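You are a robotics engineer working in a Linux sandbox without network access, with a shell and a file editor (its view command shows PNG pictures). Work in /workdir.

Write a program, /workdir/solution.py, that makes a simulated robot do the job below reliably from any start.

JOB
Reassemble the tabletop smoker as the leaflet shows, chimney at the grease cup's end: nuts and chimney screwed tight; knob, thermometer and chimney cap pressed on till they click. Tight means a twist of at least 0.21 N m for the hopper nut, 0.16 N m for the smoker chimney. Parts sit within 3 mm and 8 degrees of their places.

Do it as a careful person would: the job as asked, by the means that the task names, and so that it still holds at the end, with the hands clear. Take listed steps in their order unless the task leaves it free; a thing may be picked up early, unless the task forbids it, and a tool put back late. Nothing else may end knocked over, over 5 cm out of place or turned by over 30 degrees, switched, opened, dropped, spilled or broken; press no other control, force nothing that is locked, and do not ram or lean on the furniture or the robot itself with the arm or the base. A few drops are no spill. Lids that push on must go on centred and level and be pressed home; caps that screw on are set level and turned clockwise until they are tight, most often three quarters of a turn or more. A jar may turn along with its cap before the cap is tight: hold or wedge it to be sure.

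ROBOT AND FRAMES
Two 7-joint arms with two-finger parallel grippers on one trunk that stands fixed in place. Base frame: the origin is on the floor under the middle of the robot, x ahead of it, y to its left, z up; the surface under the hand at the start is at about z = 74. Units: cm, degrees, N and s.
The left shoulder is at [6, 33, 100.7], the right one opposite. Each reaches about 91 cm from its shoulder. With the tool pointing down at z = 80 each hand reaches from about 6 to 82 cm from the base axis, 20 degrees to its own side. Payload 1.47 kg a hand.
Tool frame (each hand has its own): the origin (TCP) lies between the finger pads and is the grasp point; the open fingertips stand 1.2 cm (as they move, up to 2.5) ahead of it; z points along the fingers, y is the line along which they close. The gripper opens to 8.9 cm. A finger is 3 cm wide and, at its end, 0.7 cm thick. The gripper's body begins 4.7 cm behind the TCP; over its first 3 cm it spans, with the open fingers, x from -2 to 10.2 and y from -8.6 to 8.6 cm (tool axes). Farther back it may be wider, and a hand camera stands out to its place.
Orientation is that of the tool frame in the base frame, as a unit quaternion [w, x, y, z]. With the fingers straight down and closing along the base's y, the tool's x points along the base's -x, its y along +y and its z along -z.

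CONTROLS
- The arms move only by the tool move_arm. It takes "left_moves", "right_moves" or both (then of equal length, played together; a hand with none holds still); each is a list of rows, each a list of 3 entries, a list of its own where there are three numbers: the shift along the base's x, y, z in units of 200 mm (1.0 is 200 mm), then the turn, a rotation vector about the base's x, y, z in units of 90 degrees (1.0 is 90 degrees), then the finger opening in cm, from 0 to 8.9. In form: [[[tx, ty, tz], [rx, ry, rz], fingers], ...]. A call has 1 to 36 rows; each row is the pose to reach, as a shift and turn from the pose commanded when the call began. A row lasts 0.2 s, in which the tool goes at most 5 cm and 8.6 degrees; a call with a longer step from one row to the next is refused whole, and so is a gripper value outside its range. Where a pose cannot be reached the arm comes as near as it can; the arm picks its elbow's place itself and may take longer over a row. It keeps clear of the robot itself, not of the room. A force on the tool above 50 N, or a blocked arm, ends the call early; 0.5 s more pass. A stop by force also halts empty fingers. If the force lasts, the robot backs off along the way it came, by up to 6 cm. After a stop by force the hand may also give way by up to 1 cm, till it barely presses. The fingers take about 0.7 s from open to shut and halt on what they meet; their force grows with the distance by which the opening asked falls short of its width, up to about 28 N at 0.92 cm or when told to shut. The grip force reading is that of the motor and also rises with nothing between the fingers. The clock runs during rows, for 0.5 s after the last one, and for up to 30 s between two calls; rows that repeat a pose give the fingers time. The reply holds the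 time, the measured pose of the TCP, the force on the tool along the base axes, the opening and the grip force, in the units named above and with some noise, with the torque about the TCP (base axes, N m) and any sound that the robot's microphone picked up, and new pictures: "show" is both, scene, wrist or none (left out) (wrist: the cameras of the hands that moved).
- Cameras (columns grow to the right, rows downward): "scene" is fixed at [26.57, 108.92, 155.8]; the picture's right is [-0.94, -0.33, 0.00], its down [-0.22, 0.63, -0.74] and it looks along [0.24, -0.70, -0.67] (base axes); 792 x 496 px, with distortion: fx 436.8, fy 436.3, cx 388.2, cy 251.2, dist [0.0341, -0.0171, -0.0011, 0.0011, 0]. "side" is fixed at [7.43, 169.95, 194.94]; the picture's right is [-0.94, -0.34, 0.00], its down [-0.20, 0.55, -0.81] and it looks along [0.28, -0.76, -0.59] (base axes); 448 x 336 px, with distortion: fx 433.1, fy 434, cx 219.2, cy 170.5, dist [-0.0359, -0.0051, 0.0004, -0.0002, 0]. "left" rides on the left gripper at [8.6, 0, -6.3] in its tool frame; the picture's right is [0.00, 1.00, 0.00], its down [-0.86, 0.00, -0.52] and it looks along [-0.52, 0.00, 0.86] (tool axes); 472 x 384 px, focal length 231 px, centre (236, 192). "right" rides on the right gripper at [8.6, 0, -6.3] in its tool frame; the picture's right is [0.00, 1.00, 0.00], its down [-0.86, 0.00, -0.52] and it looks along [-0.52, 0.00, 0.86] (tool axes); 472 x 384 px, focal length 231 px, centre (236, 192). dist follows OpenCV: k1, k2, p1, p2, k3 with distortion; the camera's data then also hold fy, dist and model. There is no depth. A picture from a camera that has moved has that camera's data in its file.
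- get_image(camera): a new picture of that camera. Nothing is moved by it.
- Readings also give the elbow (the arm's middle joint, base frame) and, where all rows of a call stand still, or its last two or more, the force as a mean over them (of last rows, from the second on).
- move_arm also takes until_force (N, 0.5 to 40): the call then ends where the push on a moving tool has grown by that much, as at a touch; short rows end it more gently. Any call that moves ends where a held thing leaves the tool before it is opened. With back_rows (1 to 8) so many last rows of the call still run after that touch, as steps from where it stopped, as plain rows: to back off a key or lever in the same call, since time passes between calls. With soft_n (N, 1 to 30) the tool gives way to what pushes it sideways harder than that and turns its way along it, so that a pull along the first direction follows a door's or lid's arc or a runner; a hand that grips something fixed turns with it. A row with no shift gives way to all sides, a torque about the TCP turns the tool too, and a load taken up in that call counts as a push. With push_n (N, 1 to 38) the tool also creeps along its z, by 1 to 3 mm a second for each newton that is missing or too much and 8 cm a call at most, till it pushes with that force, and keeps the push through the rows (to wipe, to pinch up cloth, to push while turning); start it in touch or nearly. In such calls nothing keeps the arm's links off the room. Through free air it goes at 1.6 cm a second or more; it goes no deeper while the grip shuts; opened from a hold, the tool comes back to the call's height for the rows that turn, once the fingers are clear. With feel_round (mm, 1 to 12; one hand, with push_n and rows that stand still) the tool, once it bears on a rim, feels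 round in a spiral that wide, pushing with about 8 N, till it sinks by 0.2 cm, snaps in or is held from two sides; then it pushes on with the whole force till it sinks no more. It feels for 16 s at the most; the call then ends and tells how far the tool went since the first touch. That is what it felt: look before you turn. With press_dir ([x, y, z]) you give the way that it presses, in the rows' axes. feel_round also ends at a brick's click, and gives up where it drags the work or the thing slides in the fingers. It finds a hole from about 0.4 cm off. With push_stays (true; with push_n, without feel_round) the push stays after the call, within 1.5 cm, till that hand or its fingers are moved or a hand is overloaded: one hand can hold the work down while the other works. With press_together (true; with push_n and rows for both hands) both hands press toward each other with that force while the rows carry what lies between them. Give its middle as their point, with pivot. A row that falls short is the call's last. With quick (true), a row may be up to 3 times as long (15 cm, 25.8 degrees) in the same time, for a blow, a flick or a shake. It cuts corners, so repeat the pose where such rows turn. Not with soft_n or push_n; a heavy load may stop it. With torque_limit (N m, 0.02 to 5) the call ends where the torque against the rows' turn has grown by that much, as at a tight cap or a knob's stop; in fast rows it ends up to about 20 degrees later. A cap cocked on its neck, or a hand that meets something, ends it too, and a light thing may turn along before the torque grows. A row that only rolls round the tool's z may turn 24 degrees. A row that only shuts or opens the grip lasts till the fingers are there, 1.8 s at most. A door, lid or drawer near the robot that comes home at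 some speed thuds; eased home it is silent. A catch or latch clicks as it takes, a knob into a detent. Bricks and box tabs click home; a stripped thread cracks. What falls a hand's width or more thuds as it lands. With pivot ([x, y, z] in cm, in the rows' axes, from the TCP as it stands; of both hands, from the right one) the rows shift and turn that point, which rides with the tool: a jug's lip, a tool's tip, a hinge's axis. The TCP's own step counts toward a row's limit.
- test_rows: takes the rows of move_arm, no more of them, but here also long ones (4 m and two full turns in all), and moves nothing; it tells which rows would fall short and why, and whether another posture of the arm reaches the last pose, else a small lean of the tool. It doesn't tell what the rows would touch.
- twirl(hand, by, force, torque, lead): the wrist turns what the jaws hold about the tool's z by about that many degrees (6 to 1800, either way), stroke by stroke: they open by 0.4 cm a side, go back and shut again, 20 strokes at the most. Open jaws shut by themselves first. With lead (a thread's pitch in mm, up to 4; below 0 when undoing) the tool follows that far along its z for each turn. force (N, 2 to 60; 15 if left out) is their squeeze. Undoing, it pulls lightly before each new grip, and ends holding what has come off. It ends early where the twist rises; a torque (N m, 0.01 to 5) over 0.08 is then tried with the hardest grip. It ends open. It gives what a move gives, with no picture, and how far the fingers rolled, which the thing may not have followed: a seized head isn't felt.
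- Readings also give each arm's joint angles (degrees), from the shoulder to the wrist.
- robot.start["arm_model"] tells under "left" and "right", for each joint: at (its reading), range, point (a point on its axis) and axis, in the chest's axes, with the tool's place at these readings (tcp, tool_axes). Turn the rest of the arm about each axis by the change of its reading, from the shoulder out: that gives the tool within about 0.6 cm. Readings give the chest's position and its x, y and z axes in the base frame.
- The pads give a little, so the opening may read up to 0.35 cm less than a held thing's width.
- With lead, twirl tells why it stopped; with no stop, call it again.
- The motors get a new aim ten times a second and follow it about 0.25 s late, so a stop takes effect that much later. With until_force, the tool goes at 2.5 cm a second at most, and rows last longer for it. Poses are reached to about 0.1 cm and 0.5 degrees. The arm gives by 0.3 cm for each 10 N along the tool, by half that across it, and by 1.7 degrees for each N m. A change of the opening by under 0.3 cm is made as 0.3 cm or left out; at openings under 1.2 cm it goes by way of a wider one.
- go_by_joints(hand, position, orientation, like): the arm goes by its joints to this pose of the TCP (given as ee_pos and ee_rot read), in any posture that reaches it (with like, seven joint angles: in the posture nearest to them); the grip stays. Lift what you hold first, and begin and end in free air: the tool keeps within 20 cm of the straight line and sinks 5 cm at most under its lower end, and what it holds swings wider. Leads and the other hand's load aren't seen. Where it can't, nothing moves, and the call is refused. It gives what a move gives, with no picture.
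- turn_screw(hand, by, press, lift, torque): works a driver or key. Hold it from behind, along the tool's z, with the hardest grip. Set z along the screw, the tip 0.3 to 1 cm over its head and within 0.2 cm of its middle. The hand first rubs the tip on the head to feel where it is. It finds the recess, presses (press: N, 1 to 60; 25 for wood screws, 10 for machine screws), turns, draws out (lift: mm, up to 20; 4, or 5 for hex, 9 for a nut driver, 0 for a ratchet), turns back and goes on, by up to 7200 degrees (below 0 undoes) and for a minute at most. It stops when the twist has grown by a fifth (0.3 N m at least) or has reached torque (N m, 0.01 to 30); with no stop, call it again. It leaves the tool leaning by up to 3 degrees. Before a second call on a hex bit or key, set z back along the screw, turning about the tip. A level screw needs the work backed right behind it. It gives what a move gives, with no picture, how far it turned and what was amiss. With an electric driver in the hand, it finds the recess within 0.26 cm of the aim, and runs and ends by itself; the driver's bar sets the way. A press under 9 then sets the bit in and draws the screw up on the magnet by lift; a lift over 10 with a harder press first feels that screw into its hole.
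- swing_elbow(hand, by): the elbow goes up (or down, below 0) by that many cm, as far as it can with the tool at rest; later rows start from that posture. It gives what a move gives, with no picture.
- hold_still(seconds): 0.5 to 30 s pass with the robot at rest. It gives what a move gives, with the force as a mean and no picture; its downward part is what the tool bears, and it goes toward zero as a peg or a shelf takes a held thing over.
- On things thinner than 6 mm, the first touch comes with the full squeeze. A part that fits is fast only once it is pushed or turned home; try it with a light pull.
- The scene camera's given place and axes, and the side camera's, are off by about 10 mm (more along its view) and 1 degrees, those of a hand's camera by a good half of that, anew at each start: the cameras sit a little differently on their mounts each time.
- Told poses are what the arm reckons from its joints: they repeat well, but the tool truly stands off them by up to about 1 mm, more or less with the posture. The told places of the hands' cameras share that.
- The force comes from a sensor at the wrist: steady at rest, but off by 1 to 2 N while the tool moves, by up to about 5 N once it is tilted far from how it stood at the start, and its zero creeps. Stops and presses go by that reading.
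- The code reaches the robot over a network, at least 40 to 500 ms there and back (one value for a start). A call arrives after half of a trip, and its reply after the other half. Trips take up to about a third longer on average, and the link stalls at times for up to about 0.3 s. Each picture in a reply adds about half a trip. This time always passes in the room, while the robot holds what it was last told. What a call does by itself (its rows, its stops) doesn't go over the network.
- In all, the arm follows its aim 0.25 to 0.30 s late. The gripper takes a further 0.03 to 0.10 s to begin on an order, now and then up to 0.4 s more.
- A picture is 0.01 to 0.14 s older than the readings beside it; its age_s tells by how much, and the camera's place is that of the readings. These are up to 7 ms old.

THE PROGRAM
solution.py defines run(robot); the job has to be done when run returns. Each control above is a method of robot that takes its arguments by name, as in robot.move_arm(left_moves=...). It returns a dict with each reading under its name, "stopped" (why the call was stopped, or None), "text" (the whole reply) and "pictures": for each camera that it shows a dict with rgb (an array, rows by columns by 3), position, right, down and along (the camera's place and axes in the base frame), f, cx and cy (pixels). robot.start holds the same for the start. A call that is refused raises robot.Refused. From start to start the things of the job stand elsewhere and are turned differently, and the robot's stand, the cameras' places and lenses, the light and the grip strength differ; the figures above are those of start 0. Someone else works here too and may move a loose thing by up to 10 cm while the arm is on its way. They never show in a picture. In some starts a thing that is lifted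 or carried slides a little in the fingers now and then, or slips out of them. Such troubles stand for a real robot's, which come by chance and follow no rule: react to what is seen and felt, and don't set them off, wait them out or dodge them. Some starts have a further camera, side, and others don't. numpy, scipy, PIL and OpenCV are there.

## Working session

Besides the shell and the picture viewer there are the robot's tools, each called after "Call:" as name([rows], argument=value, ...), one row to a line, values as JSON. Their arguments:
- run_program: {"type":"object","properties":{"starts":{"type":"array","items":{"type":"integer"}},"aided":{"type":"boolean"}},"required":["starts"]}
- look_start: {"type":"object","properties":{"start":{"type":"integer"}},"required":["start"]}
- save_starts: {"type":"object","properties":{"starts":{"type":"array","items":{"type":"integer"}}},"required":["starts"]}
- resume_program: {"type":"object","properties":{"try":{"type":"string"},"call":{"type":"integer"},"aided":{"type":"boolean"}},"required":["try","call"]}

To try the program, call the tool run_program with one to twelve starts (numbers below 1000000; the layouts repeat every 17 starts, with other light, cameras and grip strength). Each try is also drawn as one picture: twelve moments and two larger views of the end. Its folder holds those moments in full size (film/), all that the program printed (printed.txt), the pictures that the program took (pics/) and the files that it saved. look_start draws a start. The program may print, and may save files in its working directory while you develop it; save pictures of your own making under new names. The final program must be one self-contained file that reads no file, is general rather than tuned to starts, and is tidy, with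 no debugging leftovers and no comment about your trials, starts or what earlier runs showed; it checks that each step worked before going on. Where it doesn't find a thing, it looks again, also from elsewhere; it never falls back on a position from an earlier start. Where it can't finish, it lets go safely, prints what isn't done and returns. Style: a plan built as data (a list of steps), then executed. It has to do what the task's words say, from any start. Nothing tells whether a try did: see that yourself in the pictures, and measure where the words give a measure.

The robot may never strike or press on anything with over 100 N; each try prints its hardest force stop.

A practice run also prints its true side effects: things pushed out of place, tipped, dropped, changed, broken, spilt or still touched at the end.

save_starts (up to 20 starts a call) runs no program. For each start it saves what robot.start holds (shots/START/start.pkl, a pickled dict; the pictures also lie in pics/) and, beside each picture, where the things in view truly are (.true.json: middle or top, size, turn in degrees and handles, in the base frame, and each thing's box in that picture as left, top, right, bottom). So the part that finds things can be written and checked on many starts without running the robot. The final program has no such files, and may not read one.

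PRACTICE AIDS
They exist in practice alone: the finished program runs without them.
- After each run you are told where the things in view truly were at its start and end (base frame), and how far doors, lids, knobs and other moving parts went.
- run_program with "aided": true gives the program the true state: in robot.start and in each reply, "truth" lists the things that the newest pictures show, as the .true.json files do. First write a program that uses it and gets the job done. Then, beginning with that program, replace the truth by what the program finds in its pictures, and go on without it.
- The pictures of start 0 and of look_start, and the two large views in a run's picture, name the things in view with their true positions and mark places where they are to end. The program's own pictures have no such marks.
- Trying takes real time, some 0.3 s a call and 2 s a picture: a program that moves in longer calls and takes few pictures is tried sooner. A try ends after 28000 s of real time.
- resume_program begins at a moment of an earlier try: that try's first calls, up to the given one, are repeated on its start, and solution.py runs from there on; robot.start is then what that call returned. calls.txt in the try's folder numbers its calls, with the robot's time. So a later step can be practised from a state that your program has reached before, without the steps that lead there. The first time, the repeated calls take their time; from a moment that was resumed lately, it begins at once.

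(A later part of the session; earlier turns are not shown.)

```bash
cd /workdir; ls; wc -l src/*.py; cat build.sh; cat src/00_head.py src/10_mesh.py src/20_models.py
```

```text
build.sh
dev
old
pics
runs
shots
solution.py
src
src_014
src_017
src_018
src_018b
start0
tools
v
   106 src/00_head.py
   124 src/10_mesh.py
   163 src/20_models.py
   154 src/30_arm.py
   366 src/40_see.py
   464 src/50_scene.py
   392 src/60_plan.py
   535 src/70_job.py
  2304 total
cat src/[0-8]*.py dev/log.py $1 > solution.py
"""Reassemble the tabletop smoker with two arms and their wrist cameras.

Lengths are in cm, angles in degrees, poses are 4 x 4 matrices in the base frame.
"""
import contextlib
import itertools
from collections import namedtuple

import cv2
import numpy as np
from scipy.optimize import least_squares
from scipy.spatial.transform import Rotation

UP = np.array([0.0, 0.0, 1.0])
TABLE = 74.0


class Trouble(Exception):
    """A step did not come out as it should."""


# ---------------------------------------------------------------- poses

def turn(vector):
    """Rotation matrix of a rotation vector."""
    return cv2.Rodrigues(np.radians(np.asarray(vector, float)))[0]


def turn_vector(matrix):
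    return Rotation.from_matrix(matrix).as_rotvec(degrees=True)


def frame(position, axes=None):
    matrix = np.eye(4)
    matrix[:3, 3] = position
    if axes is not None:
        matrix[:3, :3] = axes
    return matrix


def at(x=0.0, y=0.0, z=0.0, yaw=0.0):
    return frame([x, y, z], turn([0, 0, yaw]))


def inverse(pose):
    return frame(-pose[:3, :3].T @ pose[:3, 3], pose[:3, :3].T)


def carry(pose, points):
    return np.asarray(points, float) @ pose[:3, :3].T + pose[:3, 3]


def shifted(pose, shift):
    return frame(pose[:3, 3] + shift, pose[:3, :3])


def nudged(pose, change):
    """The pose shifted by change[:3] and turned about its origin by change[3:]."""
    return frame(pose[:3, 3] + change[:3], turn(change[3:]) @ pose[:3, :3])


def turned_about(pose, point, angle):
    """The pose turned about the upright line through a point."""
    return at(*point, yaw=angle) @ at(*-point) @ pose


def turn_between(first, second):
    return turn_vector(second[:3, :3] @ first[:3, :3].T)


def close_to(first, second, distance, angle):
    return length(first[:3, 3] - second[:3, 3]) < distance and length(turn_between(first, second)) < angle


def bearing(vectors):
    return np.degrees(np.arctan2(vectors[..., 1], vectors[..., 0]))


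def yaw_of(pose):
    return bearing(pose[:3, 0])


def tilt_of(pose):
    return float(np.degrees(np.arccos(np.clip(pose[2, 2], -1, 1))))


def heading(angle):
    return np.array([np.cos(np.radians(angle)), np.sin(np.radians(angle)), 0.0])


def wrap(angle, period=360.0):
    return (angle + period / 2) % period - period / 2


def length(vector):
    return float(np.linalg.norm(vector))


def ramp(values, low, high):
    return np.clip((values - low) / (high - low), 0, 1)


def unit(vectors):
    return vectors / (np.linalg.norm(vectors, axis=-1, keepdims=True) + 1e-12)


# ---------------------------------------------------------------- solids

def outline(z, width, depth, radius=0.0):
    """A level rectangle with rounded corners."""
    corners = np.array([[1, 1], [-1, 1], [-1, -1], [1, -1]]) * [width / 2 - radius, depth / 2 - radius]
    steps = np.linspace(0, 90, 6) if radius else [0]
    return np.array([[x, y, z] + radius * heading(90 * k + a) for k, (x, y) in enumerate(corners) for a in steps])


def loft(colour, rings, place=None):
    """A skin over rings that follow one another; a ring shrunk to a point closes it."""
    rings = np.array(rings)
    return [(colour, rings if place is None else carry(place, rings))]


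def capped(rings):
    return [np.broadcast_to(rings[0].mean(0), rings[0].shape), *rings,
            np.broadcast_to(rings[-1].mean(0), rings[-1].shape)]


def lathe(colour, profile, place=None, sides=24):
    """A solid of revolution from (radius, z) pairs."""
    circle = np.array([heading(a) for a in np.arange(sides) * 360 / sides]) * (1 + 3.3 / sides ** 2)
    return loft(colour, [circle * radius + z * UP for radius, z in profile], place)


def rod(colour, radius, low, high, place=None):
    return lathe(colour, [(0, low), (radius, low), (radius, high), (0, high)], place, 24 if radius > 0.7 else 16)


def block(colour, width, depth, low, high, place=None, radius=0.0):
    return loft(colour, capped([outline(z, width, depth, radius) for z in (low, high)]), place)


def cushion(colour, width, depth, low, high, radius):
    """A block whose upright and upper edges are rounded."""
    rings = [outline(high - radius * (1 - sine), width - 2 * radius * (1 - cosine), depth - 2 * radius * (1 - cosine),
                     radius * cosine + 0.001) for cosine, sine, _ in map(heading, np.linspace(0, 90, 5))]
    return loft(colour, capped([outline(low, width, depth, radius)] + rings))


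def fence(colour, width, depth, wall, low, high, radius, place=None):
    """A rectangular wall, given by its outside."""
    inner = (width - 2 * wall, depth - 2 * wall, max(radius - wall, 0.05))
    return loft(colour, [outline(low, width, depth, radius), outline(high, width, depth, radius),
                         outline(high, *inner), outline(low, *inner)], place)


def pipe(colour, radius, path):
    """A round bar along a path in the x-z plane."""
    path = np.array([[x, 0, z] for x, z in path], float)
    along = unit(np.gradient(path, axis=0))
    circle = np.array([heading(a)[:2] for a in np.arange(16) * 22.5]) * radius
    return loft(colour, [p + circle @ [np.cross([0, 1, 0], t), [0, 1, 0]] for p, t in zip(path, along)])


class Solid:
    """A triangle mesh that tells which of its edges a camera sees."""

    def __init__(self, skins):
        vertices, faces, colours, edges, count = [], [], [], [], 0
        for colour, rings in skins:
            levels, n = rings.shape[:2]
            index = count + np.arange(levels * n).reshape(levels, n)
            after = np.roll(index, -1, 1)
            quad = len(faces) + np.arange((levels - 1) * n).reshape(levels - 1, n)
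            faces += np.stack([index[:-1], after[:-1], after[1:], index[1:]], -1).reshape(-1, 4).tolist()
            colours += [colour] * quad.size
            edges.append(np.stack([index[:-1], index[1:], quad, np.roll(quad, 1, 1)], -1).reshape(-1, 4))
            edges.append(np.stack([index[1:-1], after[1:-1], quad[:-1], quad[1:]], -1).reshape(-1, 4))
            vertices.append(rings.reshape(-1, 3))
            count += levels * n
        self.vertices = v = np.concatenate(vertices)
        faces, edges = np.array(faces), np.concatenate(edges)
        self.normals = unit(np.cross(v[faces[:, 2]] - v[faces[:, 0]], v[faces[:, 3]] - v[faces[:, 1]]))
        self.edges = edges[np.linalg.norm(v[edges[:, 0]] - v[edges[:, 1]], axis=1) > 1e-4]
        self.sharp = (self.normals[self.edges[:, 2]] * self.normals[self.edges[:, 3]]).sum(1) < 0.87
        triangles = np.concatenate([faces[:, :3], faces[:, [0, 2, 3]]])
        corners = v[triangles]
        area = np.linalg.norm(np.cross(corners[:, 1] - corners[:, 0], corners[:, 2] - corners[:, 0]), axis=1) / 2
        self.triangles, self.areas = triangles[area > 1e-5], area[area > 1e-5]
        self.colours = np.array(colours * 2)[area > 1e-5]
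        self.middle = (v.min(0) + v.max(0)) / 2
        self.radius = np.linalg.norm(v[:, :2], axis=1).max()
        self.bound = np.linalg.norm(v - self.middle, axis=1).max()
        self.probes = self.surface_points(60)[0]
        self.dust = self.surface_points(int(30 * area.sum()))[0].astype(np.float32)

    def hides(self, eye, points, slack=0.12):
        """Which points lie behind this solid as seen from the eye (all in the solid's frame)."""
        a, b, c = (self.vertices[self.triangles] - eye).transpose(1, 0, 2)
        volume = (a * np.cross(b, c)).sum(1)
        sides = [(np.cross(p, q) * np.sign(volume)[:, None]).T.astype(np.float32) for p, q in ((a, b), (b, c), (c, a))]
        rays = points - eye
        rays = (rays - slack * unit(rays)).astype(np.float32)
        u, v, w = (rays @ side for side in sides)
        return ((u > 0) & (v > 0) & (w > 0) & (u + v + w > np.abs(volume))).any(1)

    def contour(self, eye, spacing):
        """Points on the creases and silhouettes in view, as (first vertex, second vertex, share of the way)."""
        start, end = self.vertices[self.edges[:, 0]], self.vertices[self.edges[:, 1]]
        facing = [((eye - start) * self.normals[self.edges[:, k]]).sum(1) > 0 for k in (2, 3)]
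        shown = (facing[0] != facing[1]) | (self.sharp & facing[0])
        ends = np.cumsum(np.linalg.norm(end - start, axis=1) * shown)
        marks = np.arange(spacing / 2, ends[-1], spacing)
        which = np.searchsorted(ends, marks)
        share = 1 - (ends[which] - marks) / np.linalg.norm(end - start, axis=1)[which]
        points = start[which] + share[:, None] * (end - start)[which]
        seen = ~self.hides(eye, points + 0.03 * unit(sum(self.normals[self.edges[which, k]] for k in (2, 3))))
        return self.edges[which[seen], 0], self.edges[which[seen], 1], share[seen]

    def outline_points(self, eye, spacing):
        first, second, share = self.contour(eye, spacing)
        along = self.vertices[second] - self.vertices[first]
        return self.vertices[first] + share[:, None] * along, unit(along)

    def surface_points(self, count):
        """Evenly spread points on the surface, with their colours."""
        ends = np.cumsum(self.areas)
        k = np.arange(count) + 0.5
        which = np.searchsorted(ends, k / count * ends[-1])
        s, t = np.sqrt(k * 0.7548777 % 1)[:, None], (k * 0.5698403 % 1)[:, None]
        a, b, c = self.vertices[self.triangles[which]].transpose(1, 0, 2)
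        return a * (1 - s) + b * s * (1 - t) + c * s * t, self.colours[which]


# ---------------------------------------------------------------- the smoker and its parts
# The smoker's frame lies on the table under the middle of the firebox, x toward the deck.
# A part's frame lies under the middle of its foot.

WOOD, STEEL, DARK, RED, YELLOW, BLUE, WHITE = range(7)
SIGNS = (1, -1)
ON_SIDE = frame([0, 0, 0], turn([0, 90, 0]))


def smoker_base():
    skins = fence(DARK, 26.62, 18.62, 0.36, 2.28, 13.44, 1.17) + block(DARK, 26.5, 18.5, 2.3, 2.9, radius=1.17)
    for k in SIGNS:
        skins += block(STEEL, 24.7, 0.75, 11.3, 11.6, at(0, k * 8.575))
        skins += block(STEEL, 1.1, 12, 9.2, 9.5, at(k * 12.4))
        skins += block(STEEL, 13.14, 0.34, 2.9, 3.6, at(0, k * 5.4))
        skins += block(DARK, 18.4, 7.67, 2.3, 6.85, at(22.55, k * 6.89))
        skins += lathe(STEEL, [(0.68, 6.85), (0.68, 13.9), (0.4, 13.9), (0.4, 16), (0.25, 16.2), (0, 16.2)],
                       at(19.5, k * 9.2), 16)
        skins += block(STEEL, 0.6, 1.55, 4, 5.4, at(19.5 + k * 4.5))
        for j in SIGNS:
            skins += block(STEEL, 0.34, 1.4, 2.9, 3.6, at(j * 6.4, k * 4.54))
            skins += block(STEEL, 0.6, 0.45, 4, 6.65, at(19.5 + k * 4.5, j))
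    skins += block(DARK, 1.09, 6.1, 2.3, 6.85, at(13.9)) + block(DARK, 7.19, 6.1, 2.3, 6.85, at(28.15))
    skins += block(DARK, 10.1, 6.1, 2.3, 4, at(19.5))
    skins += lathe(DARK, [(3.15, 2.9), (3.15, 3.5), (2.9, 3.5), (2.9, 2.9)]) + block(DARK, 9.7, 2.05, 2.9, 3.3, at(8.15))
    skins += fence(STEEL, 5.45, 5.85, 0.25, 6.85, 7.95, 0.5, at(28.3))
    skins += fence(STEEL, 6.42, 2.8, 0.25, 6.85, 8.17, 0.5, at(28.3, 8.2))
    skins += rod(STEEL, 0.27, 6.85, 8.05, at(28.3, -7.3))
    return skins + lathe(DARK, [(0, 2.37), (2.7, 2.37), (2.7, 4.55), (2.4, 4.55), (2.4, 2.7), (0, 2.7)], at(-16.8))


def beaker(radius, height, wall):
    inner = radius - wall
    return lathe(STEEL, [(0, 0), (radius - 0.15, 0), (radius, 0.15), (radius, height), (inner, height), (inner, wall), (0, wall)])


def grille(colour, width, depth, high, rim, bar, pitch, fin):
    skins = fence(colour, width, depth, rim, 0, high, 0.68) + block(colour, bar, fin, high, 2.4)
    return skins + sum((block(colour, bar, depth - 2 * rim, 0, high, at(k * pitch)) for k in range(-3, 4)), [])


def auger():
    section = [(0.28, 0.11), (1.24, 0.11), (1.24, -0.11), (0.28, -0.11)]
    flight = [[r * heading(z * 200) + (z + dz) * UP for r, dz in section] for z in np.linspace(-3.65, 3.65, 57)]
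    return rod(STEEL, 0.32, -4.93, 4.93, ON_SIDE) + loft(STEEL, flight, ON_SIDE)


def hopper():
    skins = loft(RED, [outline(0, 7.7, 6.0, 0.7), outline(0, 8.3, 6.6, 1), outline(4.05, 11.02, 9, 1.9),
                       outline(9, 11.02, 9, 1.9), outline(9, 10.38, 8.4, 1.6), outline(6.07, 10.38, 8.4, 1.6),
                       outline(6.07, 9.14, 7.25, 0.96), outline(4.05, 9.14, 7.25, 0.96)])
    for k in SIGNS:
        skins += block(RED, 3.18, 6.3, 6.57, 7.04, at(0, k * 7.65))
        skins += lathe(RED, [(0.5, 7.04), (0.49, 7.06), (0.48, 7.04)], at(0, k * 9.2), 16)
    return skins


def hood():
    skins = loft(RED, capped([outline(0.5, 26.56, 18.56), outline(3.48, 26.56, 18.56), outline(6.68, 26.56, 11.63)]))
    skins += lathe(STEEL, [(2.28, 6.68), (2.28, 7.95), (1.85, 7.95), (1.85, 6.68)], at(9.2, -1.2))
    skins += lathe(STEEL, [(0.92, 6.68), (0.92, 7.08), (0.28, 7.08), (0.28, 6.68)], at(-8.8, 1.2))
    arch = [(3.5, 6.68), (3.5, 9), (3.2, 9.7), (2.5, 10)]
    return skins + pipe(DARK, 0.66, [(-x, z) for x, z in arch] + arch[::-1])


def hand(gap, margin=0.0):
    """The fingers and the front of the gripper's body, in the tool's frame."""
    tip = fingertip(gap) + margin
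    skins = block(DARK, 7, 15, -8, -5.4 + margin, at(-0.7))
    for k in SIGNS:
        def section(z, width, inner, outer):
            return outline(z, width + 2 * margin, outer - inner + 2 * margin) + [0, k * (gap + inner + outer) / 2, 0]
        skins += loft(DARK, capped([section(tip - 3.9 - margin, 3.2, 0, 1.1), section(tip, 3.1, 0, 0.7)]))
        skins += loft(DARK, capped([section(tip - 7.5, 3, 0.5, 4.1), section(tip - 4.9, 3, 0.4, 3.6),
                                    section(tip - 3.9 - margin, 3, 0.3, 2.2)]))
    return skins


def fingertip(gap):
    """How far the fingertips stand ahead of the TCP."""
    return np.sqrt(5.5 ** 2 - (gap / 2 - 0.894) ** 2) - 3.004


SHAPES = {
    "smoker": smoker_base(),
    "cradle": block(BLUE, 10.4, 3.2, 0, 0.4) + block(BLUE, 14.8, 2.2, 0, 0.25)
    + sum((block(BLUE, 0.5, 1.8, 0.4, 1.6, at(k * 4.4)) for k in SIGNS), [])
    + sum((block(BLUE, 0.5, 0.4, 1.6, 2.4, at(k * 4.4, j * 0.7)) for k in SIGNS for j in SIGNS), []),
    "leaflet": block(STEEL, 18.5, 42, 0, 0.3, at(9.25))
    + block(STEEL, 35, 42, -0.2, 0, frame(0.3 * UP, turn([0, -60, 0])) @ at(17.5)),
    "stand": block(BLUE, 6, 4.4, 0, 2.6) + block(BLUE, 10.4, 2.2, 0, 0.25),
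    "knob": lathe(STEEL, [(0, 1.1), (0.33, 1.1), (0.33, 0), (1.48, 0), (1.48, 1.5), (1.29, 1.75), (0, 1.75)]),
    "fan": cushion(DARK, 5.55, 1.96, 0, 5.55, 0.15) + rod(STEEL, 0.95, -1, 1, at(z=2.78, yaw=90) @ ON_SIDE),
    "motor": block(STEEL, 4.62, 5.02, 0, 1.76) + block(DARK, 3.95, 2.32, 1.76, 4.35)
    + cushion(YELLOW, 2.18, 3.75, 2.2, 4.52, 0.3),
    "auger": auger(),
    "hopper": hopper(),
    "nut": lathe(YELLOW, [(0.43, 0), (1, 0), (1, 0.36), (1.46, 0.36), (1.46, 1.41), (0.43, 1.41), (0.43, 0)]),
    "guard": grille(STEEL, 9.46, 7.45, 0.3, 0.52, 0.35, 1.18, 3.2),
    "cover": block(RED, 11.2, 9.2, 0.5, 0.69, radius=1.96)
    + lathe(DARK, [(0.52, 0.69), (0.52, 1.78), (1.19, 1.78), (1.19, 2.78), (0, 2.78)]),
    "cup": beaker(2.2, 4.76, 0.2),
    "pot": beaker(2.8, 3.6, 0.2),
    "plate": lathe(DARK, [(0, 0), (2.43, 0), (2.43, 0.32), (0.5, 0.32), (0.5, 3.9), (0, 3.9)]),
    "baffle": block(STEEL, 11.94, 9.92, 4.66, 4.83) + block(STEEL, 3.96, 0.23, 4.83, 6.17)
    + sum((block(STEEL, 11.94, 0.2, 0, 4.66, at(0, k * 4.86)) for k in SIGNS), []),
    "pan": loft(STEEL, capped([outline(z, 25.27, 15.6, 0.82) for z in (0, 0.88)] + [outline(z, 24.73, 15.06, 0.55) for z in (0.88, 0.32)]))
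    + block(STEEL, 5.94, 0.25, 0.32, 1.76),
    "grate": grille(DARK, 12.6, 17.5, 0.45, 0.55, 0.4, 1.57, 3.4),
    "hood": hood(),
    "thermometer": lathe(STEEL, [(0, 0), (0.23, 0), (0.23, 2.45), (0.75, 2.45), (0.75, 2.8), (2.0, 2.8), (2.1, 3.6), (1.92, 3.88)])
    + lathe(WHITE, [(2.1, 3.59), (1.92, 3.88), (0, 3.88)]),
    "chimney": lathe(STEEL, [(1.5, 0), (1.8, 0), (1.8, 6.55), (1.5, 6.55), (1.5, 0)])
    + lathe(STEEL, [(0, 6.5), (0.6, 6.5), (0.6, 7.2), (0.29, 7.2), (0.29, 8.46), (0, 8.46)], sides=16),
    "cap": lathe(DARK, [(0, 0), (2.61, 0), (2.61, 0.12), (1, 1.2), (1, 2.36), (0, 2.36)]),
}
SOLIDS = {kind: Solid(skins) for kind, skins in SHAPES.items()}
# What to look for in a plan of the table. Of the auger often just the shaft stands out.
PATTERNS = {kind: [solid] for kind, solid in SOLIDS.items()}
PATTERNS["auger"].append(Solid(SHAPES["auger"][:1]))


def resting(solid, pose):
    """The pose, shifted so that the solid's middle is over the origin and its lowest point at height 0."""
    return shifted(pose, -np.r_[carry(pose, solid.middle)[:2], carry(pose, solid.vertices)[:, 2].min()])


def toppled(kind, angle, yaw=0):
    """A part tipped over by this angle, and the 360 degrees after which it looks the same."""
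    return resting(SOLIDS[kind], frame([0, 0, 0], turn([0, angle, 0])) @ at(yaw=yaw)), 360


def tipping_angle(solid):
    """Let go at a smaller tilt than this, a solid falls back on its foot."""
    heights = solid.vertices[:, 2] - solid.vertices[:, 2].min()
    return np.degrees(np.arctan2(np.abs(solid.vertices[heights < 0.05, :2]).max(0).min(), solid.probes[:, 2].mean()))


# How each thing may rest on the table, and after how many degrees of yaw it looks the same (0: always).
UPRIGHT = np.eye(4)
ROUND = ("knob", "nut", "cup", "pot", "plate", "thermometer", "chimney", "cap")
RESTS = {kind: [(UPRIGHT, 0 if kind in ROUND else 180)] for kind in SHAPES}
RESTS.update({kind: [(UPRIGHT, 360)] for kind in ("smoker", "hood")})
RESTS["leaflet"] = [(at(yaw=-40), 80)]
RESTS["chimney"].append(toppled("chimney", 90))
RESTS["auger"] = [(at(z=height), 180) for height in (1.3, 1.65, 2.0)]
# Further ways in which a part may lie after a fall.
FALLEN = {kind: [toppled(kind, 90)] for kind in ("cup", "pot", "knob", "nut")}
FALLEN.update({
    "thermometer": [toppled("thermometer", 57), (toppled("thermometer", 180)[0], 0)],
    "cap": [toppled("cap", 126), (toppled("cap", 180)[0], 0)],
    "plate": [toppled("plate", 118)],
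    "fan": [toppled("fan", 90, 90)],
    "motor": [toppled("motor", 97), toppled("motor", 104, 90), toppled("motor", 180)],
    "guard": [toppled("guard", 155)],
    "baffle": [toppled("baffle", 90), toppled("baffle", 90, 90)],
    "hopper": [toppled("hopper", 41, 90), toppled("hopper", 90)]})
# Turns after which a part looks much the same.
ALIKE = {kind: frame(height * UP, turn([0, 180, 0]))
         for kind, height in (("chimney", 6.55), ("cup", 4.76), ("pot", 3.6), ("knob", 1.75), ("nut", 1.41))}
ALIKE.update(hood=at(yaw=180), auger=frame([0, 0, 0], turn([180, 0, 0])))
```

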